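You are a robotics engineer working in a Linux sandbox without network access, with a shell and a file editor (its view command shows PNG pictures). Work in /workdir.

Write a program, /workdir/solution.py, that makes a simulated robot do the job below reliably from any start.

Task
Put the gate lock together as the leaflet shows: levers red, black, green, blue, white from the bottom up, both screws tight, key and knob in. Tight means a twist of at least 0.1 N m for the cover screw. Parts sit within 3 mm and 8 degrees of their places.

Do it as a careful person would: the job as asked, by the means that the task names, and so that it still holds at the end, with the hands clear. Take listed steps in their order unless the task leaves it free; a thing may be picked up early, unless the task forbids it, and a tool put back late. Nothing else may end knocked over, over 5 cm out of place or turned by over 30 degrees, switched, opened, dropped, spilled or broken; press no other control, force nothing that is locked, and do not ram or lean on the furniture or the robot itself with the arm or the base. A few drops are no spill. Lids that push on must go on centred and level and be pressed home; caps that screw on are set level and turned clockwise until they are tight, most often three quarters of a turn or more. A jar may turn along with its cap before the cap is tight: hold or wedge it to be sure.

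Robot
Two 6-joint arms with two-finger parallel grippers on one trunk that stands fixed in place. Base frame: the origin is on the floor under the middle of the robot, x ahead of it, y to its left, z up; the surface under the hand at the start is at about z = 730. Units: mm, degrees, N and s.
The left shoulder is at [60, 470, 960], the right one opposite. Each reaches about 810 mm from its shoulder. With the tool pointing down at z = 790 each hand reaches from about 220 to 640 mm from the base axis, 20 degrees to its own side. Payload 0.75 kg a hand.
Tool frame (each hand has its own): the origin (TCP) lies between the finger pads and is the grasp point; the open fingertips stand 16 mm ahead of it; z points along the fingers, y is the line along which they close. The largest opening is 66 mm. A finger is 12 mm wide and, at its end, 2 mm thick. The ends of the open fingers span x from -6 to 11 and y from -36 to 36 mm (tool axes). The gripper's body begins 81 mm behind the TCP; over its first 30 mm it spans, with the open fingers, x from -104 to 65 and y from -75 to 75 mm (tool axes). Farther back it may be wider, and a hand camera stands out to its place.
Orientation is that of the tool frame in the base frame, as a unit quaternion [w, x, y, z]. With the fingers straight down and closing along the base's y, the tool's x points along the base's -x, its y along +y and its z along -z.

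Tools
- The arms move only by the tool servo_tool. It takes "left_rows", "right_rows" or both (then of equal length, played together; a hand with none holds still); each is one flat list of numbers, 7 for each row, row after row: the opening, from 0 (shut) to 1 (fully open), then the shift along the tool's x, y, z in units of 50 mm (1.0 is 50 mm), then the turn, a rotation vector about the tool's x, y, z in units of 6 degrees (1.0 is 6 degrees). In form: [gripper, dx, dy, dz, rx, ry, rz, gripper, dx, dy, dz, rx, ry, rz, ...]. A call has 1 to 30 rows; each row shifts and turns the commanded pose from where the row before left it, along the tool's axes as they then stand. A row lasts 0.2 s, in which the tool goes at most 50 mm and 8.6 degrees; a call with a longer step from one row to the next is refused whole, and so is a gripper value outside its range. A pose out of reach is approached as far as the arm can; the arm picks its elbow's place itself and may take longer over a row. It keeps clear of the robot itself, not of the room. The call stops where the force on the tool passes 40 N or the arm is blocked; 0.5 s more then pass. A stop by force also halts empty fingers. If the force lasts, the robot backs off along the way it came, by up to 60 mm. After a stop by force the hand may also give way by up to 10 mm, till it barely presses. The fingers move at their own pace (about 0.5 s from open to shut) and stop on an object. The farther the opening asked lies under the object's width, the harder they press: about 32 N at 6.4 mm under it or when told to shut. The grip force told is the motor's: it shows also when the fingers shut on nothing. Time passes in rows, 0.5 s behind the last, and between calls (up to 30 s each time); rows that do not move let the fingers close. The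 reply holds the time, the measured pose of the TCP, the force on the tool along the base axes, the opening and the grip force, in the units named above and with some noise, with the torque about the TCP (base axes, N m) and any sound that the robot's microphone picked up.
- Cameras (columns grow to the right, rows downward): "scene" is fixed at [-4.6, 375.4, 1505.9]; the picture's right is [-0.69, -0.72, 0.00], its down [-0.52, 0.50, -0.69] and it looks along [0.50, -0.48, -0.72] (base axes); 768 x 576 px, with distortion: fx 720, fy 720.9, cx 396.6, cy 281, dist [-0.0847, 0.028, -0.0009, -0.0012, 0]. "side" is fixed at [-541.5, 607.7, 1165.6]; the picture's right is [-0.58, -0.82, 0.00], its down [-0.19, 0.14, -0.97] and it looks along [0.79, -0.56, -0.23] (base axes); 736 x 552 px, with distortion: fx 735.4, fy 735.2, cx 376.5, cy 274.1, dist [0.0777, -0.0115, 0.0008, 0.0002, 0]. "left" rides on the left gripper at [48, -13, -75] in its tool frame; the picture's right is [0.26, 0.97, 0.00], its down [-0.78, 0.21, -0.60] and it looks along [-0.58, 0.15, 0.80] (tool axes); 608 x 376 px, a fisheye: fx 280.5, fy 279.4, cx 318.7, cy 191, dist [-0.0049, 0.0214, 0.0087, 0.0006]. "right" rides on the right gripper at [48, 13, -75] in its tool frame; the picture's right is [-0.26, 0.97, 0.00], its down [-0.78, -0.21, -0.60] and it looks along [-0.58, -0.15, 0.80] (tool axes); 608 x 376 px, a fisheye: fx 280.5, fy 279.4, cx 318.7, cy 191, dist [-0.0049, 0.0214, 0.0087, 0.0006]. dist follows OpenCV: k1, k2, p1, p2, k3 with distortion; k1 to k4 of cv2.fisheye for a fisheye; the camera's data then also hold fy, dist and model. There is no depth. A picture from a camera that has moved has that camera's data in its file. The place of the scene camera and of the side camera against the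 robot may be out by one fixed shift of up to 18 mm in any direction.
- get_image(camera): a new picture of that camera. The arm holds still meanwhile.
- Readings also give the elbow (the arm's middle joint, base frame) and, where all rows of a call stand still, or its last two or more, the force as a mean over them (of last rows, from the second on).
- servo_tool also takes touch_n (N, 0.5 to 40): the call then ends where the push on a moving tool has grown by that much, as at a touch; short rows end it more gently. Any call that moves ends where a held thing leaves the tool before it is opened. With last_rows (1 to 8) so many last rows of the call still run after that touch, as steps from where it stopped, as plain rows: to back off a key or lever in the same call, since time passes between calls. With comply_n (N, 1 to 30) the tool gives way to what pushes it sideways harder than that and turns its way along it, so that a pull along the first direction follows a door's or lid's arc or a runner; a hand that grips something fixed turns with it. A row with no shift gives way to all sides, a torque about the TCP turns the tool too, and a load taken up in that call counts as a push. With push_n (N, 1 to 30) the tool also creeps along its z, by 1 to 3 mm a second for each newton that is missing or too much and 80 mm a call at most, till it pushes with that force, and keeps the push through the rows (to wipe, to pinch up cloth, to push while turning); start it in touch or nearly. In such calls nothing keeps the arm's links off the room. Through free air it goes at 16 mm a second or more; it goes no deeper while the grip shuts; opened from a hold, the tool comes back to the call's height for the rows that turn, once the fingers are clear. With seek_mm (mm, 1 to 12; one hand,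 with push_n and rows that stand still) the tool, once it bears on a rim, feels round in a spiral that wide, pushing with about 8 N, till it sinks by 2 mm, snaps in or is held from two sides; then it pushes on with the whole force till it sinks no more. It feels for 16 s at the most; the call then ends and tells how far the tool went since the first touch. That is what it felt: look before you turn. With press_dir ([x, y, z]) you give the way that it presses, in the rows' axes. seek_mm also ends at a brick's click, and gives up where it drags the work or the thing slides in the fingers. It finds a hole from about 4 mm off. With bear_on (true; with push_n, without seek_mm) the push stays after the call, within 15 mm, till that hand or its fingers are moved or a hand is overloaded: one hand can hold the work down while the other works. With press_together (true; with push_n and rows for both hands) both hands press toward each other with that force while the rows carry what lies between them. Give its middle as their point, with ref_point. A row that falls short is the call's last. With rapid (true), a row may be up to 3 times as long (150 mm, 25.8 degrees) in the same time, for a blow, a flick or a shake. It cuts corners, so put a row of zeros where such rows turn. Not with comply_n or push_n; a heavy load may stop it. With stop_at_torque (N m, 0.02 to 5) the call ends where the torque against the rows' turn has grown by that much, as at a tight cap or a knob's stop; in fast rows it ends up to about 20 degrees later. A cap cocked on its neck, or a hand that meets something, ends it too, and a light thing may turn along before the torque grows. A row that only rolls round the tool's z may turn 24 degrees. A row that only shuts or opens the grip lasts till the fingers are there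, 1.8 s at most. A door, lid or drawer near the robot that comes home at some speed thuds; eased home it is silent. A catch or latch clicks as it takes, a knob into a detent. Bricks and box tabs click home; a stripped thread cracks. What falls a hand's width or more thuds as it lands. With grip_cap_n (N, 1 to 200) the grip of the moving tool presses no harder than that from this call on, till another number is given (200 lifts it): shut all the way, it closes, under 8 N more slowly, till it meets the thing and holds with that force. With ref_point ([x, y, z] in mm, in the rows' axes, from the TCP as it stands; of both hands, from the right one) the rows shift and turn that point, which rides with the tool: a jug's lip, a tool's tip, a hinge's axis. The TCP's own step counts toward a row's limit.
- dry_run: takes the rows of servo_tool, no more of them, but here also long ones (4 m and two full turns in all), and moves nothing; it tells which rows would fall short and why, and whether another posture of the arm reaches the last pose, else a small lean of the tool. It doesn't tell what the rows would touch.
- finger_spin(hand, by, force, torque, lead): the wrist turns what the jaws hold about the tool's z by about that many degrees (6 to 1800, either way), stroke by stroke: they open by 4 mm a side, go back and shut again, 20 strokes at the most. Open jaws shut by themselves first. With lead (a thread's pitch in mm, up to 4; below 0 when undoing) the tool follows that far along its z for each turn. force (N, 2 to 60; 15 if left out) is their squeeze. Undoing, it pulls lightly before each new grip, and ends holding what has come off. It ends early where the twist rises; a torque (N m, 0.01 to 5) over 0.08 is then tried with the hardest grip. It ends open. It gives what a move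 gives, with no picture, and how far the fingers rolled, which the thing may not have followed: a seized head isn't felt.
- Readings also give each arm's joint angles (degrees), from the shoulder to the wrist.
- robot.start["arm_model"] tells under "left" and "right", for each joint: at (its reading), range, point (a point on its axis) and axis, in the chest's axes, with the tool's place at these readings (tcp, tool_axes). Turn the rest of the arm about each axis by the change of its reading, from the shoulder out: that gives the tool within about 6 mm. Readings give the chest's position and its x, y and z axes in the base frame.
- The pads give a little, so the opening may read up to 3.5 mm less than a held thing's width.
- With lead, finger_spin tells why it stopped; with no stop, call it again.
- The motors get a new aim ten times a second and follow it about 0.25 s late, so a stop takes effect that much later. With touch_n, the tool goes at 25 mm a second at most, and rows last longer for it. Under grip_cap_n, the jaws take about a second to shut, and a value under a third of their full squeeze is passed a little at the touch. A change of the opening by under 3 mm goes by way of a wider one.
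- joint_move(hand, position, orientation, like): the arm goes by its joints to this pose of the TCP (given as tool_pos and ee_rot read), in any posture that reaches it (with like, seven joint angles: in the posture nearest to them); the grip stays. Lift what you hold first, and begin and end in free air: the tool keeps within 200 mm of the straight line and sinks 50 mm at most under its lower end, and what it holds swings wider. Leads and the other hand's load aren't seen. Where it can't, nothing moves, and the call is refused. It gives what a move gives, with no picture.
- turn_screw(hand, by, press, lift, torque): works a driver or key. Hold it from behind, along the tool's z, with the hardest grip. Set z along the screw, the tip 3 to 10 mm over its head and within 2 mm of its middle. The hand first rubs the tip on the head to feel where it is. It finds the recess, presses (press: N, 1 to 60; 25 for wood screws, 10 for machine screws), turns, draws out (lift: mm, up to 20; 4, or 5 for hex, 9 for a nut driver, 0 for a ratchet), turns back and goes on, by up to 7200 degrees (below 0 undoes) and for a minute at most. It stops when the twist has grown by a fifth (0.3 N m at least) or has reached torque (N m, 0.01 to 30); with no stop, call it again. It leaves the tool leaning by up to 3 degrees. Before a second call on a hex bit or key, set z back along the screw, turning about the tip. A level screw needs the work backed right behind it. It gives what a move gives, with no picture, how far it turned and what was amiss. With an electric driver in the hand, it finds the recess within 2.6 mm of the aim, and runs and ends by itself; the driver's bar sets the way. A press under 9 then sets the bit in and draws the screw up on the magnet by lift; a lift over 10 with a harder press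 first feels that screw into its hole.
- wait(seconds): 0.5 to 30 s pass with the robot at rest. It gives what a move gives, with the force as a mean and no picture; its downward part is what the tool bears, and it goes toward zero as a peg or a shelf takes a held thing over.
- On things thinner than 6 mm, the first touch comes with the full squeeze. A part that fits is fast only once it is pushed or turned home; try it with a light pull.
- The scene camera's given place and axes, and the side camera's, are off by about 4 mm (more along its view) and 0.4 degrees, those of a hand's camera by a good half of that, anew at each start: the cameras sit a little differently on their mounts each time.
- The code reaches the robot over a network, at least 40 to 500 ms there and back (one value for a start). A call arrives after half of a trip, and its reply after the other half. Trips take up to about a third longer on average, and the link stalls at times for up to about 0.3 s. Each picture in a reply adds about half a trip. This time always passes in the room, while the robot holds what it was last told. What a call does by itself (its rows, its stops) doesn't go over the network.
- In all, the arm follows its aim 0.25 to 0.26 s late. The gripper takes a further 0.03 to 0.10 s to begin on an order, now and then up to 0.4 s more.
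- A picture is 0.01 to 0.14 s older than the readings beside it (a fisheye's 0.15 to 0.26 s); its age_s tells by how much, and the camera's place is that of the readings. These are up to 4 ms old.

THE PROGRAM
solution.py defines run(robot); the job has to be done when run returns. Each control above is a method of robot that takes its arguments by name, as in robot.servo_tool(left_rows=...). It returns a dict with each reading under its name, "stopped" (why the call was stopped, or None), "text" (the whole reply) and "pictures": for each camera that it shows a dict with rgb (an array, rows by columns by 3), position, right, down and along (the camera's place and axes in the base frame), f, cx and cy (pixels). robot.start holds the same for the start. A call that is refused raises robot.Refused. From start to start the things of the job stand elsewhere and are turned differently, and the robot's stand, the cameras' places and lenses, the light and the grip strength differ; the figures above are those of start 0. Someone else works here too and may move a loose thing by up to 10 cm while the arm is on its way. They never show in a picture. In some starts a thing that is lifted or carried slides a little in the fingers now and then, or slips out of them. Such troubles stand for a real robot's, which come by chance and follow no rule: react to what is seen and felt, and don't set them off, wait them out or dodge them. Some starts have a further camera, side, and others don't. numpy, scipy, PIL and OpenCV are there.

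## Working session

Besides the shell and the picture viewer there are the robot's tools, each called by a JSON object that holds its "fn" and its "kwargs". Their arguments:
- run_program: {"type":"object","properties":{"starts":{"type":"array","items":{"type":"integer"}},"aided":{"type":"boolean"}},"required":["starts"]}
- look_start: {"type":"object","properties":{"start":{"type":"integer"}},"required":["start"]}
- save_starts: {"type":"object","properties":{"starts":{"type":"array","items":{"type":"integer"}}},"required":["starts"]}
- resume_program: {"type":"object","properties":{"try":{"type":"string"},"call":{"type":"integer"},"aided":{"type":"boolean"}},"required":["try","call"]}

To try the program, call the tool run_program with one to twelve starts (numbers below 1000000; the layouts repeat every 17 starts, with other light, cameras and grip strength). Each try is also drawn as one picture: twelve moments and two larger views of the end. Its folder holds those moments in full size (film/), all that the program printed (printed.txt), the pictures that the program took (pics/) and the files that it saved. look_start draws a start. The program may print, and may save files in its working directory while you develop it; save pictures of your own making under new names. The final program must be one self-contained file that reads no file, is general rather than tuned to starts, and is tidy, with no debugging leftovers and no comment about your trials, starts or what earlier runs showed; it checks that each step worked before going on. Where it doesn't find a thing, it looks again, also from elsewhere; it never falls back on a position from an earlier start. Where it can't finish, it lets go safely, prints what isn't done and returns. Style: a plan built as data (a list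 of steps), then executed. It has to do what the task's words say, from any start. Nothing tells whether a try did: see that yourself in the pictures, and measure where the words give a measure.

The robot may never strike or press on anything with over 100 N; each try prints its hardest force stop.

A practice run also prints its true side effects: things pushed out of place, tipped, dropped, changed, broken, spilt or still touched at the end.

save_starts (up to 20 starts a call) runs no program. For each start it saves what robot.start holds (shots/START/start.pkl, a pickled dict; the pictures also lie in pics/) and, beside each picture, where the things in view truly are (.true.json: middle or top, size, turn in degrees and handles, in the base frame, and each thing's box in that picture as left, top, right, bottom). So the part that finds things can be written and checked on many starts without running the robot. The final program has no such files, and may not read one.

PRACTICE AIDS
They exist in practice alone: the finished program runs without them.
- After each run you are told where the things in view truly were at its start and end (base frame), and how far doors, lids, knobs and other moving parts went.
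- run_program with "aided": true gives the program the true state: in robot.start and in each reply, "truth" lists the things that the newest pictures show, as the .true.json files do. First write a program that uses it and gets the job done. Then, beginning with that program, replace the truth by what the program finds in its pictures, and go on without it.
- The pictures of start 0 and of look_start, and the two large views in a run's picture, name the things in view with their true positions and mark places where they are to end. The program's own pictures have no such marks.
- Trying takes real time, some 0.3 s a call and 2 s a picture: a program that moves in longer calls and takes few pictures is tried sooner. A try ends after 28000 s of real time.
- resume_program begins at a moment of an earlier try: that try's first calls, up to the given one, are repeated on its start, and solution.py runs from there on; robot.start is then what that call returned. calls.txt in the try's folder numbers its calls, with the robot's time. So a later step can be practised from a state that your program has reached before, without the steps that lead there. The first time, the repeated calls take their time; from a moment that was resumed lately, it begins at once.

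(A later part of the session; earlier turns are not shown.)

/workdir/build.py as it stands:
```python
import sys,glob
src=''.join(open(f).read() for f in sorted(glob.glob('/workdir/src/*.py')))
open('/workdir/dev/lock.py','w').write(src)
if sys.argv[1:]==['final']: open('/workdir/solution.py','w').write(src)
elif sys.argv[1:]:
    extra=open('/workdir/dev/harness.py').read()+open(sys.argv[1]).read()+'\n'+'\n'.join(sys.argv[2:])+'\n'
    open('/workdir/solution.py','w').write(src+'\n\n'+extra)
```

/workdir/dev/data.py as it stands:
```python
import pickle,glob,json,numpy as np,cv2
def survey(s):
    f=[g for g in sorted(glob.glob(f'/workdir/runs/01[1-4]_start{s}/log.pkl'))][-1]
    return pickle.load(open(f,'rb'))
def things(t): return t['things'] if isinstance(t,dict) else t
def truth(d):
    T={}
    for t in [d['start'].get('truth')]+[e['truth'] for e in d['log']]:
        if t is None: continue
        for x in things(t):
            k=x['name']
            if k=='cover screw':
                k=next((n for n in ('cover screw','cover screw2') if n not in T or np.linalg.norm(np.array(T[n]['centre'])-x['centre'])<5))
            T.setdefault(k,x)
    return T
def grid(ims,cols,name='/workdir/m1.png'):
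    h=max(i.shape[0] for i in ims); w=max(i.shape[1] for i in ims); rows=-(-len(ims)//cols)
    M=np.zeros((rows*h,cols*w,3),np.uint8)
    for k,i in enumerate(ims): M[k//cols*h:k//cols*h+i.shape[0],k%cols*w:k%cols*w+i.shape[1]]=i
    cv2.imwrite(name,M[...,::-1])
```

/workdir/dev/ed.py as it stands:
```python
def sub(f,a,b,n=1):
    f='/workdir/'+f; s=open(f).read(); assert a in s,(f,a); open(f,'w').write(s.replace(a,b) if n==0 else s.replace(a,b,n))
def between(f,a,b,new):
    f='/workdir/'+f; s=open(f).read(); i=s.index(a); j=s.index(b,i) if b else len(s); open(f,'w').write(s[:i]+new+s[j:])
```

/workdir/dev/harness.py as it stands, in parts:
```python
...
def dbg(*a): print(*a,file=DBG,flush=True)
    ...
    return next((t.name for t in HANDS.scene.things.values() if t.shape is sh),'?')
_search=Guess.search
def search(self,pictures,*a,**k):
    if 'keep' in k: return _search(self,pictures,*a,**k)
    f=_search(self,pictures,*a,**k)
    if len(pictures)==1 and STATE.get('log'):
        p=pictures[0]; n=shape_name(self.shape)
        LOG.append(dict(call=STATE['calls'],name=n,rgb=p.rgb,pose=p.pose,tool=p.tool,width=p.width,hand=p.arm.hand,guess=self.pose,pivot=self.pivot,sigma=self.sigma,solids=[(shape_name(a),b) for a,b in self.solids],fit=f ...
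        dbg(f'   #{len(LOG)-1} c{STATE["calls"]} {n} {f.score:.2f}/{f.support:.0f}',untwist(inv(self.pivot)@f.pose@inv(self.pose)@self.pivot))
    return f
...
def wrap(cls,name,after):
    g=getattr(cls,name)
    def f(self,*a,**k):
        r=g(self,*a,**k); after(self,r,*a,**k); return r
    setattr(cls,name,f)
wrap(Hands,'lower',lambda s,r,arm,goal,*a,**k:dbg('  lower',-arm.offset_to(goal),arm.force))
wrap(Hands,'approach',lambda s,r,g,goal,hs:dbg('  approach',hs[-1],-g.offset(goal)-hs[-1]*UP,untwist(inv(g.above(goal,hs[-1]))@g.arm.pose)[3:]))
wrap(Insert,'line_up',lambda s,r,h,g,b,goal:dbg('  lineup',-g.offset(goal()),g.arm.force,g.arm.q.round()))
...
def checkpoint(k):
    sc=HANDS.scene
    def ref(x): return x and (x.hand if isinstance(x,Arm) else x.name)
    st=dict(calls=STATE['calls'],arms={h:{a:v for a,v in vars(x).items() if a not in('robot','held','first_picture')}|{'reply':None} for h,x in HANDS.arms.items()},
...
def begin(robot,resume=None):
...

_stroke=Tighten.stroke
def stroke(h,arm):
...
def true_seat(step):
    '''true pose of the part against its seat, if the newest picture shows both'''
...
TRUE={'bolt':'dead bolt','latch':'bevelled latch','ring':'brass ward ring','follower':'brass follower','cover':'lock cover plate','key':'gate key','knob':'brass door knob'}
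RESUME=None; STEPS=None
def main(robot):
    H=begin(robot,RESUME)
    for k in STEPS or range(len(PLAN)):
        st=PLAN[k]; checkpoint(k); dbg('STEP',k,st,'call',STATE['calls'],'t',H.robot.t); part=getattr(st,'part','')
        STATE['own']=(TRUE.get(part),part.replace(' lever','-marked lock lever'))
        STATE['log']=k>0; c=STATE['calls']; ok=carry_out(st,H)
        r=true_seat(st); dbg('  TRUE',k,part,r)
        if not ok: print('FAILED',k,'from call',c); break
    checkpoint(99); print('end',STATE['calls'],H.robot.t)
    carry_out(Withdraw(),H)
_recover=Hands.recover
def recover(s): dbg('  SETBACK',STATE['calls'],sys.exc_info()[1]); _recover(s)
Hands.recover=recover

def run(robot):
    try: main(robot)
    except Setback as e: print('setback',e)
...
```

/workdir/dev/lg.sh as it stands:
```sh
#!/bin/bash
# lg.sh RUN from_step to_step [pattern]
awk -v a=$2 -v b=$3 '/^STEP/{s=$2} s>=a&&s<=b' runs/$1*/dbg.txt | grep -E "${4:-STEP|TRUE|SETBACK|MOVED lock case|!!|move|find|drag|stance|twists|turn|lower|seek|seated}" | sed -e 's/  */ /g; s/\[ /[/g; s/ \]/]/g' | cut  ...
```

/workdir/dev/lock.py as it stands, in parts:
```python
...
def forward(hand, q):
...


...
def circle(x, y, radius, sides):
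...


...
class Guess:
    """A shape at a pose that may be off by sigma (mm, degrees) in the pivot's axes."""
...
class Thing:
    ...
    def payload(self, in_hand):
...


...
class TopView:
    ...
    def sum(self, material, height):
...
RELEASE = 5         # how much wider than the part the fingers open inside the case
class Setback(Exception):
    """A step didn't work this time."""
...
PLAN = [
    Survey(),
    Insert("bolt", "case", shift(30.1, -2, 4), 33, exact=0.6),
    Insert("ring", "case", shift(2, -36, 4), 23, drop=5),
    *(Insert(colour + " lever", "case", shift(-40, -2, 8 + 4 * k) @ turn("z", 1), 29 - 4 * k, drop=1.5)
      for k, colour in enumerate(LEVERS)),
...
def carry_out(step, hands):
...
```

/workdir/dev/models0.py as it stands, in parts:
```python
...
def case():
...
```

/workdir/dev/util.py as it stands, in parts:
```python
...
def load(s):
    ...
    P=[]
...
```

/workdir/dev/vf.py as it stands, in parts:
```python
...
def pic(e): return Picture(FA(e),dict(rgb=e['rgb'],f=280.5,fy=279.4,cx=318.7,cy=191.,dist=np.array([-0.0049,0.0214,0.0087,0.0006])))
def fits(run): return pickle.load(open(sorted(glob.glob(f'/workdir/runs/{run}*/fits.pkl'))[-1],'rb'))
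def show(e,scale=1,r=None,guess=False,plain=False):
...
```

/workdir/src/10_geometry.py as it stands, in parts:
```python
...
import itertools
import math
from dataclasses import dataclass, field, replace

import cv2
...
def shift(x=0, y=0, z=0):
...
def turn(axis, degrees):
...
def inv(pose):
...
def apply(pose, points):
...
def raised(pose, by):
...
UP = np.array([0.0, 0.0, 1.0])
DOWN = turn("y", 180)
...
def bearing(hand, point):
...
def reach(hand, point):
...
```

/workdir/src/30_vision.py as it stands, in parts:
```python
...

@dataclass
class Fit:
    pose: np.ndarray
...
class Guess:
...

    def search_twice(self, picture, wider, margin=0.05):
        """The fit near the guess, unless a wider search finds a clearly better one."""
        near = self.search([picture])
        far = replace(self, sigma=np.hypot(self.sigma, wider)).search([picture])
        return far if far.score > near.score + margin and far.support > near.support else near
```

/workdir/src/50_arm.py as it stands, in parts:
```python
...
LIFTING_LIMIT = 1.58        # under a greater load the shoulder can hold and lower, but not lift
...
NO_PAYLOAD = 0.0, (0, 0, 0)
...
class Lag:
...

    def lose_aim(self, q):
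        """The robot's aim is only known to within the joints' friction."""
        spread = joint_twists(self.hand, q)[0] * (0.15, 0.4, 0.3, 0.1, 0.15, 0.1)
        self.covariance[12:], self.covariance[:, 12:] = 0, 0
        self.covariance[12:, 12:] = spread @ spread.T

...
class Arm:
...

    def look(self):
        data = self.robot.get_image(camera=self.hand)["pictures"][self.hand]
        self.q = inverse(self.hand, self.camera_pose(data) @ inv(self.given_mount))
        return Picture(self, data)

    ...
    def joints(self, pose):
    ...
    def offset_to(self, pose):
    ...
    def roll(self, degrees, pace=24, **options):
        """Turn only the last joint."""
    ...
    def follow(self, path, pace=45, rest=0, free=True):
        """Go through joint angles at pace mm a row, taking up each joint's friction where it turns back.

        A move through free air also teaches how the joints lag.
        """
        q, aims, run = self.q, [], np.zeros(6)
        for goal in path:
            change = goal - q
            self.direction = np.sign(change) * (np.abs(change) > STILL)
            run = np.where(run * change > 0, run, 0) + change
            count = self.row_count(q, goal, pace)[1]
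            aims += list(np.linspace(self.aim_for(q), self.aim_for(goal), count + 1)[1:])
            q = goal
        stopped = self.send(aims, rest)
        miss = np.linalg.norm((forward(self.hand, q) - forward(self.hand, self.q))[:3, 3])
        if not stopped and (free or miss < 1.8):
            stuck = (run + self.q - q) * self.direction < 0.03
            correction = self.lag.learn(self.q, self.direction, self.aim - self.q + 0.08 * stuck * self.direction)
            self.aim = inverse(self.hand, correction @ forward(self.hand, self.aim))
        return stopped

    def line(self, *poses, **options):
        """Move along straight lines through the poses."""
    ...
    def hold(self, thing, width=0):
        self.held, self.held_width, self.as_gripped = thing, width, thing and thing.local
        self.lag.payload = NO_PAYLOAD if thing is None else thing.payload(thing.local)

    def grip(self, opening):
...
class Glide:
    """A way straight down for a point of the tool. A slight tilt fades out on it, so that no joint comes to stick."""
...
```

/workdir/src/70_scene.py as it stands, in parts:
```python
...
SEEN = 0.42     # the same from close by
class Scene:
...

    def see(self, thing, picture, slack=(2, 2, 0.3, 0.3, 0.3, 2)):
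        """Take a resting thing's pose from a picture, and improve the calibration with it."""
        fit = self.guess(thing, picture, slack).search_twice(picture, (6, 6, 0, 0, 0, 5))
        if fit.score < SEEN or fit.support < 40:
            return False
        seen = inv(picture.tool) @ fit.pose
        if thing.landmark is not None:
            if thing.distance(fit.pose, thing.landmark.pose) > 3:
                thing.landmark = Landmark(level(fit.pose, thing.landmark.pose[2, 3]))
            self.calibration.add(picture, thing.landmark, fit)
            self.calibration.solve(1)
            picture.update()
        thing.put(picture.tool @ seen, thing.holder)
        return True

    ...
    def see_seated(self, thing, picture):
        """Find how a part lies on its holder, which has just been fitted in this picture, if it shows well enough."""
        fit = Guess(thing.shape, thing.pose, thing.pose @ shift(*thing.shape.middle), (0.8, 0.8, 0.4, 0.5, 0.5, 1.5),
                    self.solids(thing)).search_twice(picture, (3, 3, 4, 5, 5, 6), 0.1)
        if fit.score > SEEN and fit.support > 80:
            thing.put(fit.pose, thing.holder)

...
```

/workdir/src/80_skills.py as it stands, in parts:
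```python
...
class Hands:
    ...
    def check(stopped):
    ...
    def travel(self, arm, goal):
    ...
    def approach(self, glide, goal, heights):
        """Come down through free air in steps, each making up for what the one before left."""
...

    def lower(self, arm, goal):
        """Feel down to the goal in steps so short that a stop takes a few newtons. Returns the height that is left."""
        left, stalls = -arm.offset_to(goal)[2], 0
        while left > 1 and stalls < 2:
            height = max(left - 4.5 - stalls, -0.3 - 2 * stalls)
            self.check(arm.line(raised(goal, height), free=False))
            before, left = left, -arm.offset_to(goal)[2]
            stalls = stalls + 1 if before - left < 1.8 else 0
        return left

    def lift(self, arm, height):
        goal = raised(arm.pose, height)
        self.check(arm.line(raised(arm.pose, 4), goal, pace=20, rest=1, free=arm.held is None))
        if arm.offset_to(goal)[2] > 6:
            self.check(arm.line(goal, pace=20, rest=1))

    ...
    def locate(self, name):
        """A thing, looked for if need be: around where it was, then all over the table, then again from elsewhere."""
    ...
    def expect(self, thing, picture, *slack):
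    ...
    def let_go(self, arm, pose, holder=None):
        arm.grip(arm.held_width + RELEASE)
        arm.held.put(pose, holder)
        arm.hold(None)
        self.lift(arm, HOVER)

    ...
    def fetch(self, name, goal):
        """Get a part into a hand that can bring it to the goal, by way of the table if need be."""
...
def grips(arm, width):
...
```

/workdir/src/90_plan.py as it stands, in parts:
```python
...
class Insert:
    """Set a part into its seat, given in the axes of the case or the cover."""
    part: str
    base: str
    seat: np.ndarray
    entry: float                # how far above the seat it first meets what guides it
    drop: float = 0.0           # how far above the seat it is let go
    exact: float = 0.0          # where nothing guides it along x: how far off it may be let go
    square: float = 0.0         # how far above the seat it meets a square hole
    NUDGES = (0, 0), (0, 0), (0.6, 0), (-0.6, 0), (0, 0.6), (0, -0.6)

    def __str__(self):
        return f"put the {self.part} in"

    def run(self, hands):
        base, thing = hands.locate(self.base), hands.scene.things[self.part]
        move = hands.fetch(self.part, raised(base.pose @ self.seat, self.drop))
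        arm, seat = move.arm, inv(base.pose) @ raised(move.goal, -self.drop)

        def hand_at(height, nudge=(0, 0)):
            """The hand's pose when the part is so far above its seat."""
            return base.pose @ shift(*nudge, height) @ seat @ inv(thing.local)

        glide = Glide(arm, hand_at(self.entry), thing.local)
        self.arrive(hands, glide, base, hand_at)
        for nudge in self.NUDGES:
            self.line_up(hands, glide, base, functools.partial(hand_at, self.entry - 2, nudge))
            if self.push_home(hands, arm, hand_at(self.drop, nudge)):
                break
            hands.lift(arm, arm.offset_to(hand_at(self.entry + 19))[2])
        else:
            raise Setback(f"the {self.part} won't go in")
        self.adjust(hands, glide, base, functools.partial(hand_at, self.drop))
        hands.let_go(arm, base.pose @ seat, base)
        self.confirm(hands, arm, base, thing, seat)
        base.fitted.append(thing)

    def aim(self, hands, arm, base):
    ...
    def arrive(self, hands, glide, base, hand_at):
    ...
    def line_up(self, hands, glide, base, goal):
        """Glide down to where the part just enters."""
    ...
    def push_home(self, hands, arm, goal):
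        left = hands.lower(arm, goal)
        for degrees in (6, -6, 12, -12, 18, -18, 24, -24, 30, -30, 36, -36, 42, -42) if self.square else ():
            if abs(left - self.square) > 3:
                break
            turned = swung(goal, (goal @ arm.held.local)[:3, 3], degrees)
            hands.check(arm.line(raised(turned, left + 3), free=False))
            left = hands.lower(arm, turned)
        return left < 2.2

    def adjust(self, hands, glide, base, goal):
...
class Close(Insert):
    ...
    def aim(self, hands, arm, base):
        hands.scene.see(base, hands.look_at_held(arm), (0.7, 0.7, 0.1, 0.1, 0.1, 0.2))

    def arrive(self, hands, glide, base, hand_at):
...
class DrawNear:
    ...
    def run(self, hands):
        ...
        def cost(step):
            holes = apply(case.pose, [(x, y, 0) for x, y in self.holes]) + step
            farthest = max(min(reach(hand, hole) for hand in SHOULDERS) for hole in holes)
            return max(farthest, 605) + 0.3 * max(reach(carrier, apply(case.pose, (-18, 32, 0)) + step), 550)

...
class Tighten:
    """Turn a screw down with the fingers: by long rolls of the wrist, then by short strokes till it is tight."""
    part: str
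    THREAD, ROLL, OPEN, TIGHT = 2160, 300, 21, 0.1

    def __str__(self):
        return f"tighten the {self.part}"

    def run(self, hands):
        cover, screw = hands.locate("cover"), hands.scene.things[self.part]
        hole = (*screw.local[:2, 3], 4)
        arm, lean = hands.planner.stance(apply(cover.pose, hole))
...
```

```bash
cd /workdir/dev; cat > b5.py <<'E'
from util import *
for run in ('043_start18','043_start21','043_start31'):
  C=pickle.load(open(f'/workdir/runs/{run}/calls.pkl','rb'))
  for hand in('left','right'):
    r=[(-np.dot(c['torque'],forward(hand,c['q'])[:3,2]),c['q'][5]-c['q0'][5],c['aims'][-1][5]-c['q'][5]) for c in C if c['hand']==hand and len(c['aims']) and abs(c['q'][5]-c['q0'][5])>3 and not c['held']]
    r=np.array(r); s=np.sign(r[:,1])
    print(run,hand,len(r),'twist*dir',(r[:,0]*s).mean().round(3),(r[:,0]*s).std().round(3),'mean',r[:,0].mean().round(3),'lag',(r[:,2]*s).mean().round(2))
E
python3 b5.py; grep -rn "N m" /workdir/runs/0{3,4}*/printed.txt | head -5
```

```text
043_start18 left 23 twist*dir -0.006 0.024 mean -0.001 lag 0.16
043_start18 right 24 twist*dir -0.004 0.024 mean 0.001 lag 0.05
043_start21 left 33 twist*dir 0.003 0.021 mean 0.003 lag 0.13
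043_start21 right 20 twist*dir 0.001 0.026 mean -0.012 lag 0.17
043_start31 left 11 twist*dir -0.006 0.023 mean -0.001 lag 0.18
043_start31 right 23 twist*dir 0.011 0.029 mean 0.002 lag 0.19
```

```bash
cd /workdir/dev; cat > /tmp/e1.py <<'E'
import sys; sys.path.insert(0,'/workdir/dev')
from ed import *
sub('src/10_geometry.py','import math\n','import math\nimport time\n')
sub('src/50_arm.py','''    def look(self):
        data''','''    def look(self):
        """A picture is older than its readings, so the arm first gets time to come to rest."""
        time.sleep(0.4)
        data''')
sub('src/50_arm.py','''        if not stopped and (free or miss < 1.8):
''','''        straining = self.direction[1] < 0 and self.load(self.pose, self.lag.payload) > LIFTING_LIMIT - 0.06
        if not stopped and (miss < 1.8 or free and not straining):
''')
sub('src/50_arm.py','''        self.lag.payload = NO_PAYLOAD if thing is None else thing.payload(thing.local)
''','''        self.lag.take_up(NO_PAYLOAD if thing is None else thing.payload(thing.local))
''')
sub('src/50_arm.py','''    def lose_aim(self, q):''','''    def take_up(self, payload):
        self.covariance[:12, :12] += np.eye(12) * (0.15 * (payload[0] - self.payload[0])) ** 2
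        self.payload = payload

    def lose_aim(self, q):''')
sub('src/30_vision.py','''        """The fit near the guess, unless a wider search finds a clearly better one."""''','''        """The fit near the guess, unless a wider search finds a clearly better one; few edges tell less."""''')
sub('src/30_vision.py','''        return far if far.score > near.score + margin and far.support > near.support else near''',
'''        better = far.score > near.score + margin + 16 / (far.support + 1) and far.support > near.support
        return far if better else near''')
sub('src/30_vision.py','wider, margin=0.05)','wider, margin=0.03)')
sub('src/70_scene.py','(3, 3, 4, 5, 5, 6), 0.1)','(3, 3, 4, 5, 5, 6), 0.07)')
sub('src/70_scene.py','''slack=(2, 2, 0.3, 0.3, 0.3, 2)):''','''slack=(2, 2, 0.3, 0.3, 0.3, 2), support=40):''')
sub('src/70_scene.py','fit.support < 40:','fit.support < support:')
sub('src/70_scene.py','''        if thing.landmark is not None:
            if thing.distance''','''        if thing.landmark is not None and fit.score > SEEN + 0.08:
            if thing.distance''')
between('src/80_skills.py','    def lower(self','    def lift(self','''    def lower(self, arm, goal, patience=2):
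        """Feel down to the goal in steps so short that a stop takes a few newtons. Returns the height that is left."""
        left, stalls = -arm.offset_to(goal)[2], 0
        while left > 1 and stalls < patience:
            height = max(left - 4.5 - stalls, -0.3 - 2 * stalls)
            self.check(arm.line(raised(goal, height), free=False))
            before, left = left, -arm.offset_to(goal)[2]
            stalls = stalls + 1 if before - left < 1.8 else 0
        return left

    def grope(self, arm, goal, left, radius):
        """Slide a part that is held up round a circle under a light push. Returns whether it sank."""
        ring = [shift(x, y, left - 3) @ goal for x, y in np.r_[[(0, 0)], circle(0, 0, radius, 8), [(radius, 0)]]]
        self.check(arm.line(*ring, raised(goal, left - 3), free=False))
        return left + arm.offset_to(goal)[2] > 1.5

    def feel_in(self, arm, goal):
        """Lower a part into its seat, feeling for the way wherever it is held up. Returns the height that is left."""
        left, radii = self.lower(arm, goal, 1), [1.2, 2.0, 2.8]
        while left > 2 and radii:
            if self.grope(arm, goal, left, radii[0]):
                goal = shift(*-0.7 * arm.offset_to(goal)[:2]) @ goal
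            else:
                radii.pop(0)
            left = self.lower(arm, goal, 1)
        return self.lower(arm, goal) if left <= 2 else left

''')
sub('src/90_plan.py','''    NUDGES = (0, 0), (0, 0), (0.6, 0), (-0.6, 0), (0, 0.6), (0, -0.6)
''','')
between('src/90_plan.py','''        move = hands.fetch(self.part''','''        self.adjust(hands''','''        before = base.pose
        move = hands.fetch(self.part, raised(before @ self.seat, self.drop))
        arm, seat = move.arm, inv(before) @ raised(move.goal, -self.drop)

        def hand_at(height):
            """The hand's pose when the part is so far above its seat."""
            return base.pose @ raised(seat, height) @ inv(thing.local)

        glide = Glide(arm, hand_at(self.entry), thing.local)
        self.arrive(hands, glide, base, hand_at)
        for _ in range(4):
            self.line_up(hands, glide, base, functools.partial(hand_at, self.entry - 2))
            if self.push_home(hands, arm, hand_at(self.drop)):
                break
            hands.lift(arm, arm.offset_to(hand_at(self.entry + 19))[2])
        else:
            raise Setback(f"the {self.part} won't go in")
''')
sub('src/90_plan.py','''        left = hands.lower(arm, goal)
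        for degrees''','''        left = hands.feel_in(arm, goal)
        for degrees''')
sub('src/90_plan.py','(0.7, 0.7, 0.1, 0.1, 0.1, 0.2))','(0.7, 0.7, 0.1, 0.1, 0.1, 0.2), 200)')
sub('src/90_plan.py','max(farthest, 605) + 0.3 * max(reach(carrier, apply(case.pose, (-18, 32, 0)) + step), 550)','max(farthest, 605) + max(reach(carrier, apply(case.pose, (-18, 32, 0)) + step), 550)')
between('src/90_plan.py','''    THREAD, ROLL''','''@dataclass
class Withdraw''','''    THREAD, ROLL, OPEN, TIGHT = 2160, 300, 21, 0.125

    def __str__(self):
        return f"tighten the {self.part}"

    def run(self, hands):
        cover, screw = hands.locate("cover"), hands.scene.things[self.part]
        hole = (*screw.local[:2, 3], 2.6)
        arm, lean = hands.planner.stance(apply(cover.pose, hole))

        def stance(roll, aside, height):
            """The fingertips so high over the cover, with the screw so far aside from the wrist's axis."""
            head = apply(cover.pose, hole) + UP * (height + lean / 10)
            return (shift(*head) @ turn("z", bearing(arm.hand, head)) @ turn("y", -lean) @ DOWN
                    @ turn("z", roll) @ shift(-aside, 0, -16))

        arm.opening = self.OPEN
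        hands.travel(arm, raised(stance(0, 0, 0), 25))
        while screw.turned + self.ROLL < self.THREAD:
            height = 1 - 1.5 * screw.turned / self.THREAD
            if self.pinch(hands, arm, cover, functools.partial(stance, -self.ROLL / 2, 0, height)):
                hands.check(arm.roll(self.ROLL))
                screw.turned += self.ROLL
            else:
                screw.turned += self.ROLL / 2
            self.release(hands, arm)
        tight = 0
        for _ in range(16):
            if self.pinch(hands, arm, cover, functools.partial(stance, -20, 2, -1)):
                tight += self.stroke(hands, arm) > self.TIGHT
            self.release(hands, arm)
            if tight == 3:
                screw.local = shift(*hole[:2], -16.9)
                return hands.lift(arm, 25)
        raise Setback(f"the {self.part} doesn't come tight")

    @staticmethod
    def pinch(hands, arm, cover, stance):
        """Returns whether the fingers have the head."""
        hands.check(arm.roll(arm.joints(stance())[5] - arm.q[5]))
        hands.expect(cover, arm.look())
        hands.approach(Glide(arm, stance()), stance(), (13, 8.5, 4.5))
        hands.lower(arm, stance(), 1)
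        arm.grip(0)
        return grips(arm, 11)

    @staticmethod
    def stroke(hands, arm):
        """Roll on till the screw holds well against it. Returns the twist, as a mean of two readings."""
        twists = [0]
        for degrees in (10, 6, 12, 18, 18, 18):
            hands.check(arm.roll(degrees, pace=max(5, degrees - 6)))
            twists.append(arm.twist if grips(arm, 11) else 0)
            if sum(twists[-2:]) > 0.3:
                break
        return np.convolve(twists, (0.5, 0.5)).max()

    def release(self, hands, arm):
        arm.grip(self.OPEN)
        hands.check(arm.line(raised(arm.pose, 17)))


''')
sub('src/80_skills.py','''        arm.grip(arm.held_width + RELEASE)
        arm.held.put''','''        arm.grip(arm.held_width + (RELEASE if holder and holder.name == "case" else 2 * RELEASE))
        arm.held.put''')
sub('dev/harness.py',"wrap(Hands,'approach'","wrap(Hands,'grope',lambda s,r,arm,goal,left,rad:dbg('  grope',rad,r,round(left,1),-arm.offset_to(goal),arm.force))\nwrap(Hands,'approach'")
sub('dev/harness.py',"""_stroke=Tighten.stroke""","""wrap(Arm,'roll',lambda s,r,d,**k:0<d<30 and dbg('  roll',d,round(s.twist,3),round(s.aim[5]-s.q[5],1),s.width))
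_stroke=Tighten.stroke""")
E
python3 /tmp/e1.py; cd ..; python3 build.py; cd dev; OMP_NUM_THREADS=1 python3 dry.py 0,1,2,3,4,5,6,7,8 > o1 & cd /workdir/dev; OMP_NUM_THREADS=1 python3 dry.py 9,10,11,12,13,14,15,16 > o2; wait; cat o1 o2
```

```text
0 bol:r14/2 rin:r35/5 red:l35/7 bla:l35/7 gre:l21*/4>r7/2 blu:l35/6 whi:l35/5>HIT-2 lat:r0/4 fol:r35/4 Dr:drag16 cov:r0/8>drag12 fir:r21/2 Ti:r7 sec:r14/1 Ti:r2 key:r28/2 kno:r14/2 Wi: {'calls': 495, 'rows': 1423, 'looks': 97} 9
1 bol:r10/2 rin:l21/3 red:l14/2 bla:l14/3 gre:l14/2 blu:l14/3 whi:l14/2 lat:r10/3 fol:l21/4 Dr:drag20 cov:r10/3 fir:r21/2 Ti:r2 sec:r7/1 Ti:r2 key:r28/2 kno:r28/1 Wi: {'calls': 480, 'rows': 1384, 'looks': 94} 7
2 bol:r10/2 rin:r14/2 red:l21/2>r0/2 bla:r14/3 gre:l28*/5>HIT-2>r7/2 blu:r21/3 whi:r28/4>HIT-2 lat:r10/3 fol:l14/2>r0/2 Dr: cov:r0/2 fir:r35/4 Ti:r2 sec:r35/4 Ti:r2 key:r14/1 kno:r14/1 Wi: {'calls': 515, 'rows': 1623, 'looks': 101} 15
3 bol:r10/3 rin:r0/1 red:r28/6 bla:r14/2 gre:l14/2>r0/2 blu:r14/2 whi:r21/3 lat:r0/2 fol:r7/1 Dr: cov:r0/1 fir:r49/7 Ti:r2 sec:r0/1 Ti:r2 key:r7/1 kno:r14/1 Wi: {'calls': 483, 'rows': 1417, 'looks': 95} 12
4 bol:r14/2 rin:l14/2 red:l14/2 bla:l7/3 gre:l14/2 blu:l14/3 whi:l14/2 lat:r7/3 fol:l21/3 Dr:drag40 cov:r10/7 fir:l14/1 Ti:l2 sec:l28/2 Ti:r2 key:l49/6 kno:r35/2 Wi: {'calls': 484, 'rows': 1465, 'looks': 94} 10
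5 bol:r14/3 rin:r21/2 red:l28/3 bla:l28/6 gre:l28/4 blu:l28/5 whi:l28/4>HIT-2 lat:r0/3 fol:r14/2 Dr: cov:r0/2 fir:l21/2 Ti:r2 sec:r7/1 Ti:r2 key:r21/2 kno:r21/1 Wi: {'calls': 471, 'rows': 1405, 'looks': 92} 11
6 bol:r14/2 rin:l42/10 red:l28/4 bla:l28/6 gre:l28/4 blu:l28/4 whi:l28/4>HIT-2 lat:r10/3 fol:r0/2 Dr:drag24 cov:r7/5 fir:l21/2 Ti:r2 sec:l35/3 Ti:r2 key:r42/4 kno:r42/3 Wi: {'calls': 482, 'rows': 1474, 'looks': 94} 15
7 bol:r14/2 rin:l35/6 red:l20/6 bla:l28/4 gre:l28/4 blu:l28/4 whi:l28/3>HIT-2 lat:r0/3 fol:l0/2>r14/2 Dr:drag28 cov:r7/3 fir:r14/1 Ti:r2 sec:l49/7 Ti:r2 key:r42/4 kno:r42/2 Wi: {'calls': 496, 'rows': 1610, 'looks': 97} 13
8 bol:r14/3 rin:l14/1>r14/1 red:l14/2>r14/2 bla:r42/7 gre:l21*/4>r14/2 blu:l14/2>r14/2 whi:l14/2>r14/2 lat:r0/3 fol:l0/2>r14/2 Dr:drag16 cov:r21/9>drag44 fir:l42/6 Ti:r2 sec:r28/3 Ti:r2 key:r28/2 kno:r42/3 Wi: {'calls': 575, 'rows': 1825, 'looks': 112} 34
9 bol:r10/2 rin:r0/1 red:l7/2>r14/2 bla:r28/4 gre:l14/2>r7/2 blu:r35/7 whi:l7/1>r14/2 lat:r10/3 fol:r28/4 Dr: cov:r0/2 fir:r7/1 Ti:r2 sec:l42/5>r7/1 Ti:r2 key:r21/2 kno:r21/2 Wi: {'calls': 531, 'rows': 1640, 'looks': 104} 31
10 bol:r7/3 rin:r14/2 red:l35/5 bla:l35/7 gre:l35/5 blu:l35/6 whi:l35/5>HIT-2 lat:r10/4 fol:r7/2 Dr: cov:r0/2 fir:r28/2 Ti:r2 sec:r35/4 Ti:r2 key:r7/1 kno:r14/1 Wi: {'calls': 469, 'rows': 1370, 'looks': 92} 10
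11 bol:r7/3 rin:FAIL(the hands can't get at the ring) red:l28/3 bla:r35/5 gre:l28/3 blu:l21/4 whi:l21/3 lat:r10/5 fol:l28/6 Dr: cov:r10/3 fir:r7/1 Ti:r2 sec:l42/5 Ti:r2 key:r14/1 kno:r21/1 Wi: {'calls': 457, 'rows': 1419, 'looks': 87} 10
12 bol:r14/2 rin:r21/2 red:l28/6 bla:l28/4 gre:l28*/5>HIT-2>r28/3 blu:l28/4 whi:l28/4 lat:r0/2 fol:r28/5 Dr:drag24 cov:r14/3 fir:r14/1 Ti:r2 sec:knob@r28/2>r35/3 Ti:r2 key:r21/2 kno:r35/2 Wi: {'calls': 508, 'rows': 1483, 'looks': 100} 12
13 bol:r14/2 rin:FAIL(the hands can't get at the ring) red:l35/4 bla:l35/7 gre:l35/5 blu:l35/5 whi:l35/5>HIT-2 lat:r10/3 fol:l14/1>r14/1 Dr: cov:r21/5>drag20 fir:r21/2 Ti:r2 sec:l21/1>r7/1 Ti:r2 key:r35/3 kno:r21/1 Wi: {'calls': 484, 'rows': 1415, 'looks': 93} 31
14 bol:r14/2 rin:r21/3 red:l21/2 bla:l21/3 gre:l21/3 blu:l21/3 whi:l21/3 lat:r0/3 fol:r7/2 Dr:drag24 cov:r7/5 fir:l21/2 Ti:r2 sec:l35/3 Ti:r2 key:r21/1 kno:r21/1 Wi: {'calls': 482, 'rows': 1421, 'looks': 94} 11
15 bol:r14/2 rin:l49/12 red:l28/4 bla:l28/5 gre:l28/4 blu:l28/4 whi:l28/4 lat:r0/3 fol:r14/2 Dr:drag12 cov:r0/4 fir:r14/1 Ti:r2 sec:l28/2>r0/1 Ti:r2 key:r42/4 kno:r35/3 Wi: {'calls': 494, 'rows': 1497, 'looks': 97} 38
16 bol:r14/2 rin:r0/1 red:l14/2>r7/2 bla:r21/3 gre:l21/3>r7/2 blu:r35/5 whi:l7/1>r14/2 lat:r10/4 fol:l7/1>r7/1 Dr: cov:r0/2 fir:r7/1 Ti:r2 sec:r7/1 Ti:r2 key:r21/2 kno:r21/1 Wi: {'calls': 531, 'rows': 1551, 'looks': 104} 15
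```

```bash
cd /workdir/dev; cat > /tmp/e2.py <<'E'
import sys; sys.path.insert(0,'/workdir/dev')
from ed import *
between('dev/harness.py','def main(robot):','_recover=Hands','''def main(robot):
    H=begin(robot,RESUME); fails=0
    for k in STEPS or range(len(PLAN)):
        st=PLAN[k]; checkpoint(k); dbg('STEP',k,st,'call',STATE['calls'],'t',H.robot.t); part=getattr(st,'part','')
        STATE['own']=(TRUE.get(part),part.replace(' lever','-marked lock lever'))
        STATE['log']=k>0; c=STATE['calls']
        try: ok=carry_out(st,H)
        except Exception: ok=False; print(traceback.format_exc()[-600:])
        r=true_seat(st); dbg('  TRUE',k,part,r)
        if not ok:
            print('FAILED',k,'from call',c); fails+=1
            if fails>1 or k in(0,11): break
            carry_out(Withdraw(),H)
    checkpoint(99); print('end',STATE['calls'],H.robot.t)
    carry_out(Withdraw(),H)
''')
sub('dev/harness.py',"name=n,rgb=p.rgb,","name=n,rgb=packed(p),")
sub('dev/harness.py',"_search=Guess.search","""def packed(p):
    if not hasattr(p,'jpg'): p.jpg=cv2.imencode('.png',p.rgb)[1]
    return p.jpg
_search=Guess.search""")
sub('dev/vf.py',"def fits(run): return pickle.load(open(sorted(glob.glob(f'/workdir/runs/{run}*/fits.pkl'))[-1],'rb'))","""class Lazy(list):
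    def __getitem__(s,i):
        e=list.__getitem__(s,i)
        return e if e['rgb'].ndim==3 else dict(e,rgb=cv2.imdecode(e['rgb'],1))
def fits(run): return Lazy(pickle.load(open(sorted(glob.glob(f'/workdir/runs/{run}*/fits.pkl'))[-1],'rb')))""")
E
python3 /tmp/e2.py; cd ..; python3 build.py dev/x0.py; df -h /workdir | tail -1; du -sh runs; (for i in $(seq 1 200); do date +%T; free -m | sed -n 2p; ps -eo pid,rss,pcpu,cmd --sort=-rss | head -4 | cut -c1-100; sleep 60; done > /tmp/mon.txt 2>&1 &)
```

```text
/dev/vda        252G  3.9G   78G   5% /
1.7G	runs
```

{"fn": "run_program", "kwargs": {"starts": [34,35,36,37,38,39,40,41,42,43,44,46], "aided": true}}

```text
start 34: the program ran to its end; ended at 1599 s after 1019 calls; force stops 0; side effects: none; picture: runs/045_start34/film.png
truly, at the start (base frame, mm): lock case middle [466.0, -105.0, 748.0], turned -89.0 degrees; dead bolt middle [419.0, -334.0, 742.0], turned -77.0 degrees; brass ward ring middle [555.0, -1.0, 734.0], turned 26.0 degrees; red-marked lock lever middle [595.0, 205.0, 746.0], turned -88.0 degrees; black-marked lock lever middle [442.0, 199.0, 746.0], turned -88.0 degrees; green-marked lock lever middle [648.0, 207.0, 746.0], turned -88.0 degrees; blue-marked lock lever middle [493.0, 201.0, 746.0], turned -88.0 degrees; white-marked lock lever middle [543.0, 203.0, 746.0], turned -88.0 degrees; bevelled latch middle [328.0, -416.0, 742.0], turned -91.0 degrees; brass follower middle [375.0, 137.0, 743.0], turned -24.0 degrees; lock cover plate middle [550.0, -357.0, 751.0], turned -88.0 degrees; gate key middle [608.0, -89.0, 779.0], turned -80.0 degrees; brass door knob middle [343.0, -248.0, 767.0], turned 119.0 degrees; cover screw middle [360.0, 29.0, 742.0],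 turned 164.0 degrees; cover screw middle [381.0, -28.0, 742.0], turned -37.0 degrees; lever rest middle [543.0, 204.0, 737.0], turned -88.0 degrees
truly, at the end (base frame, mm): lock case middle [445.0, -134.0, 748.0], turned -81.0 degrees; dead bolt middle [447.0, -164.0, 746.0], turned -81.0 degrees; brass ward ring middle [409.0, -141.0, 738.0], turned 96.0 degrees; red-marked lock lever middle [439.0, -122.0, 740.0], turned -80.0 degrees; black-marked lock lever middle [440.0, -122.0, 744.0], turned -80.0 degrees; green-marked lock lever middle [439.0, -122.0, 748.0], turned -80.0 degrees; blue-marked lock lever middle [440.0, -122.0, 752.0], turned -80.0 degrees; white-marked lock lever middle [437.0, -122.0, 756.0], turned -81.0 degrees; bevelled latch middle [487.0, -157.0, 746.0], turned -81.0 degrees; brass follower middle [471.0, -112.0, 747.0], turned 8.0 degrees; lock cover plate middle [444.0, -134.0, 767.0], turned -81.0 degrees; gate key middle [608.0, -89.0, 779.0], turned -80.0 degrees; brass door knob middle [358.0, -157.0, 767.0], turned -133.0 degrees; cover screw middle [477.0, -60.0, 755.0], turned 126.0 degrees; cover screw middle [412.0, -205.0, 755.0], turned -86.0 degrees; cover rest middle [550.0, -357.0, 737.0], turned -88.0 degrees
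put the follower in: the follower isn't in its place
put the follower in: the follower isn't where it was
put the follower in: the follower isn't where it was
put the follower in: the follower isn't where it was
put the follower in: the follower isn't where it was
FAILED 9 from call 265
tighten the second screw: the cover isn't where it was
tighten the second screw: stopped in row 2 (right hand): the held thing left the tool; the commanded pose is now the measured one
tighten the second screw: stopped in row 2 (right hand): the held thing left the tool; the commanded pose is now the measured one
tighten the second screw: the cover isn't where it was
tighten the second screw: the cover isn't where it was
FAILED 15 from call 695
end 1018 1596.3
cpu 168

start 35: the simulator could not run this start; take another

start 36: the simulator could not run this start; take another

start 37: the simulator could not run this start; take another

start 38: the simulator could not run this start; take another

start 39: the simulator could not run this start; take another

start 40: the simulator could not run this start; take another

start 41: the program ran to its end; ended at 1756 s after 1282 calls; force stops 0; side effects: none; picture: runs/045_start41/film.png
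truly, at the start (base frame, mm): lock case middle [444.0, -97.0, 748.0], turned -81.0 degrees; dead bolt middle [465.0, -305.0, 742.0], turned -92.0 degrees; brass ward ring middle [443.0, 285.0, 734.0], turned -120.0 degrees; red-marked lock lever middle [570.0, 205.0, 746.0], turned -82.0 degrees; black-marked lock lever middle [418.0, 183.0, 746.0], turned -82.0 degrees; green-marked lock lever middle [622.0, 213.0, 746.0], turned -82.0 degrees; blue-marked lock lever middle [469.0, 190.0, 746.0], turned -82.0 degrees; white-marked lock lever middle [518.0, 197.0, 746.0], turned -82.0 degrees; bevelled latch middle [327.0, -279.0, 742.0], turned 81.0 degrees; brass follower middle [323.0, 86.0, 743.0], turned 124.0 degrees; lock cover plate middle [568.0, -395.0, 751.0], turned 91.0 degrees; gate key middle [598.0, -34.0, 779.0], turned -84.0 degrees; brass door knob middle [435.0, 55.0, 767.0], turned -3.0 degrees; cover screw middle [532.0, -220.0, 742.0], turned 122.0 degrees; cover screw middle [450.0, 117.0, 742.0], turned -71.0 degrees; cross screwdriver middle [287.0, -65.0, 745.0], turned -89.0 degrees
truly, at the end (base frame, mm): lock case middle [417.0, -100.0, 748.0], turned -79.0 degrees; dead bolt middle [421.0, -130.0, 746.0], turned -79.0 degrees; brass ward ring middle [383.0, -109.0, 738.0], turned -125.0 degrees; red-marked lock lever middle [411.0, -89.0, 740.0], turned -77.0 degrees; black-marked lock lever middle [413.0, -88.0, 744.0], turned -77.0 degrees; green-marked lock lever middle [411.0, -88.0, 748.0], turned -77.0 degrees; blue-marked lock lever middle [412.0, -89.0, 752.0], turned -77.0 degrees; white-marked lock lever middle [408.0, -88.0, 756.0], turned -81.0 degrees; bevelled latch middle [461.0, -121.0, 746.0], turned -79.0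 degrees; brass follower middle [442.0, -77.0, 747.0], turned 14.0 degrees; lock cover plate middle [417.0, -99.0, 767.0], turned -79.0 degrees; gate key middle [598.0, -34.0, 779.0], turned -84.0 degrees; brass door knob middle [435.0, 55.0, 767.0], turned -3.0 degrees; cover screw middle [446.0, -25.0, 755.0], turned 118.0 degrees; cover screw middle [411.0, -139.0, 767.0], turned -114.0 degrees; cover rest middle [586.0, -355.0, 737.0], turned -102.0 degrees
put the latch in: the latch isn't in its place
put the latch in: the latch isn't where it was
put the latch in: the hands can't get at the latch
put the latch in: the hands can't get at the latch
put the latch in: the hands can't get at the latch
FAILED 8 from call 236
put the second screw in: the second screw won't go in
put the second screw in: the second screw won't go in
tighten the second screw: the cover isn't where it was
tighten the second screw: the second screw doesn't come tight
tighten the second screw: the cover isn't where it was
tighten the second screw: the second screw doesn't come tight
tighten the second screw: the cover isn't where it was
FAILED 15 from call 705
end 1281 1752.8
cpu 203

start 42: the simulator could not run this start; take another

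start 43: the simulator could not run this start; take another

start 44: the simulator could not run this start; take another

start 46: the simulator could not run this start; take another
```

```bash
cd /workdir; head -60 /tmp/mon.txt; ls runs | tail -14; ls runs/045_start35; tail -3 runs/045_start35/dbg.txt runs/045_start36/dbg.txt
```

```text
23:23:06
Mem:            3984         326        3019          13         864        3658
  PID   RSS %CPU CMD
    1 14264  0.3 /process_api --firecracker-init --addr 0.0.0.0:2024 --max-ws-buffer-size 32768 --bl
  446  5132  0.0 bash /dev/fd/3
23:24:06
Mem:            3984         591        2958          13         660        3393
  PID   RSS %CPU CMD
23:25:06
Mem:            3984        1866        1747          13         596        2118
  PID   RSS %CPU CMD
23:35:40
Mem:            3984        3670         386          13         103         313
  PID   RSS %CPU CMD
23:36:45
Mem:            3984        1310        2723          13         148        2673
  PID   RSS %CPU CMD
23:37:45
Mem:            3984         761        3269          13         156        3223
  PID   RSS %CPU CMD
23:38:45
Mem:            3984         763        3267          13         155        3220
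  PID   RSS %CPU CMD
23:39:45
Mem:            3984         767        3264          13         153        3217
  PID   RSS %CPU CMD
23:40:45
Mem:            3984         767        3264          13         154        3217
  PID   RSS %CPU CMD
23:41:45
Mem:            3984         756        3275          13         154        3228
  PID   RSS %CPU CMD
043_start31
044_start1
045_start34
045_start35
045_start36
045_start37
045_start38
045_start39
045_start40
045_start41
045_start42
045_start43
045_start44
045_start46
ck0.pkl
dbg.txt
pics
printed.txt
solution.py
start.pkltail: option used in invalid context -- 3
```

```bash
cd /workdir; pkill -f "sleep 60"; ls runs/045_start34/pics | head -20 | tr '\n' ' '; echo; dev/lg.sh 045_start34 1 9 "STEP|TRUE|SETBACK|MOVED lock case|!!|move|find|drag|turn|lower|grope|seated|lineup|adjusted" | head -120
```

```text
000_left.json 000_left.png 000_right.json 000_right.png 000_scene.json 000_scene.png 000_side.json 000_side.png 003_left.json 003_left.png 006_left.json 006_left.png 008_left.json 008_left.png 011_left.json 011_left.png 015_right.json 015_right.png 018_right.json 018_right.png 
STEP 1 put the bolt in call 20 t 34.2
 move right lean 14 w 25 cost 2.3 True [425.02 -330.9 730.] [468.85 -130.86 734.]
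 lower [1.1 -1.3 -0.58] [0.4 0. 1.3]
 move right lean 14 w 25 cost 0.8 True [422.64 -330.39 775.85] [468.85 -130.86 734.]
 lineup [-0.04 -0.38 -0.74] [-0.3 -0.3 -1.9] [32. 39. 85. 16. 52. -68.]
 lower [0.03 -0.53 1.99] [-4.3 -3.6 2.]
 lower [0.13 -0.44 2.] [-6.6 -5.5 6.5]
 adjusted [-0.01 0.03 1.96]
 seated bolt None [30.05 -2.23 3.21 -0.14 0.21 0.22]
 TRUE 1 bolt [-0.1 0.5 0. 0.]
STEP 2 put the ring in call 49 t 78.5
 move right lean 35 w 18 cost 5.0 True [558.31 4.04 730.04] [435.8 -103. 739.05]
 lower [1.17 -0.6 -0.97] [-3.6 -2.7 1.5]
 move right lean 35 w 18 cost 1.2 True [559.36 6.22 773.42] [435.8 -103. 739.05]
 lineup [-0.16 1.04 0.43] [0.8 1.6 0.8] [32. 44. 86. 43. 52. -102.]
 lower [0.05 1.02 -0.56] [-0.9 0.5 0.9]
 lower [0.05 1.02 -0.56] [-0.9 0.5 0.9]
 seated ring None [2.21 -35.72 3.61 -0.53 0. -165.01]
 TRUE 2 ring [0.4 1. 0. 177.]
STEP 3 put the red lever in call 76 t 120.6
 move left lean 42 w 30 cost 7.2 True [598.47 238.56 744.] [467.41 -59.83 739.44]
 lower [0.81 -0.51 0.97] [2.2 -0.6 3.4]
 move left lean 42 w 30 cost 1.4 True [597.81 239.69 786.63] [467.41 -59.83 739.44]
 lineup [-1.18 -0.78 1.32] [1.8 -0.1 2.2] [-46. 60. 54. -42. 40. 66.]
 lower [-0.54 -1.39 0.79] [-2.5 0.9 1.3]
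 lower [-0.54 -1.39 0.79] [-2.5 0.9 1.3]
 seated red lever None [-40.71 -2.5 7.92 0.08 -0.06 1.08]
 TRUE 3 red lever [-0.6 -0.3 0. 0.]
STEP 4 put the black lever in call 110 t 173.3
 move left lean 35 w 30 cost 6.8 True [442.01 231.24 744.] [467. -59.78 743.86]
 lower [0.37 -1.27 0.7] [-4. 1. 10.5]
 move left lean 34 w 30 cost 1.8 True [443.94 230.46 786.66] [467. -59.78 743.86]
 lineup [-0.34 -0.85 0.23] [-5.1 3.9 1.] [-47. 64. 42. -29. 49. 52.]
 lower [-0.55 -1.19 12.93] [-3.1 1.7 1.]
 grope 1.2 False 12.9 [-0.24 -0.81 12.32] [6.2 -6.5 -3.4]
 lower [0.51 -2.17 13.04] [-1. 0.7 1.5]
 grope 2.0 True 13.0 [-1.38 -0.16 11.26] [6.8 -6.3 -3.4]
 lower [-0.7 0.05 -0.03] [-4.4 4.3 -0.7]
 lower [-0.7 0.05 -0.03] [-4.4 4.3 -0.7]
 seated black lever None [-40.7 -2.48 11.9 -0.01 -0.18 0.34]
 TRUE 4 black lever [-0.6 0.2 0. -1.]
STEP 5 put the green lever in call 140 t 220.3
 move left lean 21 w 41 cost 4.1 False [650.37 240.89 744.] [366. -57.11 730.]
 lower [1.23 0.47 0.2] [1.2 0.1 5.3]
 move left lean 21 w 41 cost 0.7 False [649.65 240.46 790.73] [366. -57.11 730.]
 lower [0.88 -2.74 4.4] [-1.4 5.6 4.]
 move right lean 7 w 30 cost 1.9 True [366.91 -60.02 730.] [465.62 -58.22 747.68]
 lower [0.44 0.08 1.5] [-5.7 -7.6 10.8]
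 move right lean 7 w 30 cost 0.9 True [366.63 -59.44 775.17] [465.62 -58.22 747.68]
 lineup [0.24 0.73 0.92] [-3.9 -2.1 1.1] [43. 54. 56. 4. 68. -51.]
 lower [0.42 -0.69 1.84] [-2.5 -1.5 0.7]
 lower [0.36 -0.31 0.15] [-1.3 -2.4 0.6]
 seated green lever None [-40.64 -1.53 15.65 -0.35 0. 0.09]
 TRUE 5 green lever [-0.6 0.7 0. -1.]
STEP 6 put the blue lever in call 190 t 301.3
 move left lean 35 w 30 cost 5.5 True [494.32 233.64 744.] [466.15 -58.61 751.94]
 lower [0.44 0.13 0.81] [0.6 0.1 3.2]
 move left lean 34 w 30 cost 1.4 True [494.54 233.25 786.86] [466.15 -58.61 751.94]
 lineup [0.65 -0.04 -0.99] [-3.8 4. 0.6] [-47. 63. 45. -29. 47. 52.]
 lower [-0.56 -0.13 -1.06] [2.5 -3.5 3.6]
 lower [-0.56 -0.13 -1.06] [2.5 -3.5 3.6]
 seated blue lever None [-41.16 -2.54 20.55 0.12 -0.03 0.98]
 TRUE 6 blue lever [-0.6 0.4 0. 0.]
STEP 7 put the white lever in call 214 t 341.9
 move left lean 35 w 30 cost 5.6 True [546.33 236.08 744.] [465.74 -58.48 755.86]
 lower [1.11 -1.4 1.05] [-1.1 0.3 3.7]
 move left lean 35 w 30 cost 1.4 True [545.74 236.07 787.87] [465.74 -58.48 755.86]
 lineup [-0.66 -0.12 -0.09] [-3.5 3.7 0.5] [-47. 63. 46. -29. 46. 52.]
 lower [-0.49 -0.14 0.99] [-3.4 2.7 1.6]
 lower [-0.49 -0.14 0.99] [-3.4 2.7 1.6]
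 seated white lever None [-40.96 -2.53 24.29 0.12 -0.08 0.99]
 TRUE 7 white lever [-0.8 -1.4 0. 0.]
STEP 8 put the latch in call 238 t 376.4
 move right lean 0 w 18 cost 3.8 True [341.32 -413.95 730.] [515.28 -125.47 743.1]
 lower [-0.43 0.03 -0.28] [-0.3 -0.6 2.]
 move right lean 1 w 18 cost 1.0 True [337.45 -412.34 775.19] [515.28 -125.47 743.1]
 lineup [0.1 -0.65 -1.5] [-4. -2.2 -1.] [35. 51. 62. -3. 67. -55.]
 lower [0.18 0.4 0.1] [-0.4 0. -1.1]
 lower [0.18 0.4 0.1] [-0.4 0. -1.1]
 adjusted [-0.37 0.28 -0.15]
 seated latch None [29.04 44.14 4.18 -0.25 -0.05 0.23]
 TRUE 8 latch [-0.5 0.2 0. 1.]
STEP 9 put the follower in call 265 t 418.4
 move right lean 35 w 20 cost 4.4 True [379.87 139.84 730.42] [502.67 -78.13 733.74]
 turn -24
 lower [-1.07 1.37 2.1] [-1.3 -1.3 2.8]
 turn -105
 move right lean 32 w 20 cost 1.1 True [384.67 144.07 775.87] [502.67 -78.13 733.74]
 lineup [0.48 0.69 0.96] [-3.3 -1.2 0.8] [33. 51. 71. 36. 48. -73.]
 lower [0.5 0.55 0.15] [0.1 0.2 0.6]
 lower [0.5 0.55 0.15] [0.1 0.2 0.6]
 seated follower None [-20.08 34.87 0.83 2.84 -6.51 -2.44]
 SETBACK 290 the follower isn't in its place
 move right lean 14 w 20 cost 3.9 True [505.9 -76.12 730.61] [503.14 -78.39 733.8]
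 SETBACK 294 the follower isn't where it was
 find follower False False
 find follower True [348.67 -247.41 729.52 -0.02 0.01 -57.93]
 move right lean 56 w 20 cost 14.1 False [348.67 -247.41 729.52] [347.1 -52.1 730.]
 SETBACK 324 the follower isn't where it was
 find follower True [366.06 -147.08 730.12 0.05 0.08 -81.05]
 move right lean 14 w 20 cost 1.6 True [366.06 -147.08 730.12] [503.14 -78.39 733.8]
 SETBACK 334 the follower isn't where it was
 find follower True [361.66 -155.64 730.01 -0.02 -0. -120.1]
 move right lean 14 w 20 cost 1.7 True [361.66 -155.64 730.01] [503.14 -78.39 733.8]
 SETBACK 344 the follower isn't where it was
 TRUE 9 follower [0. 0.3 0. 90.]
```

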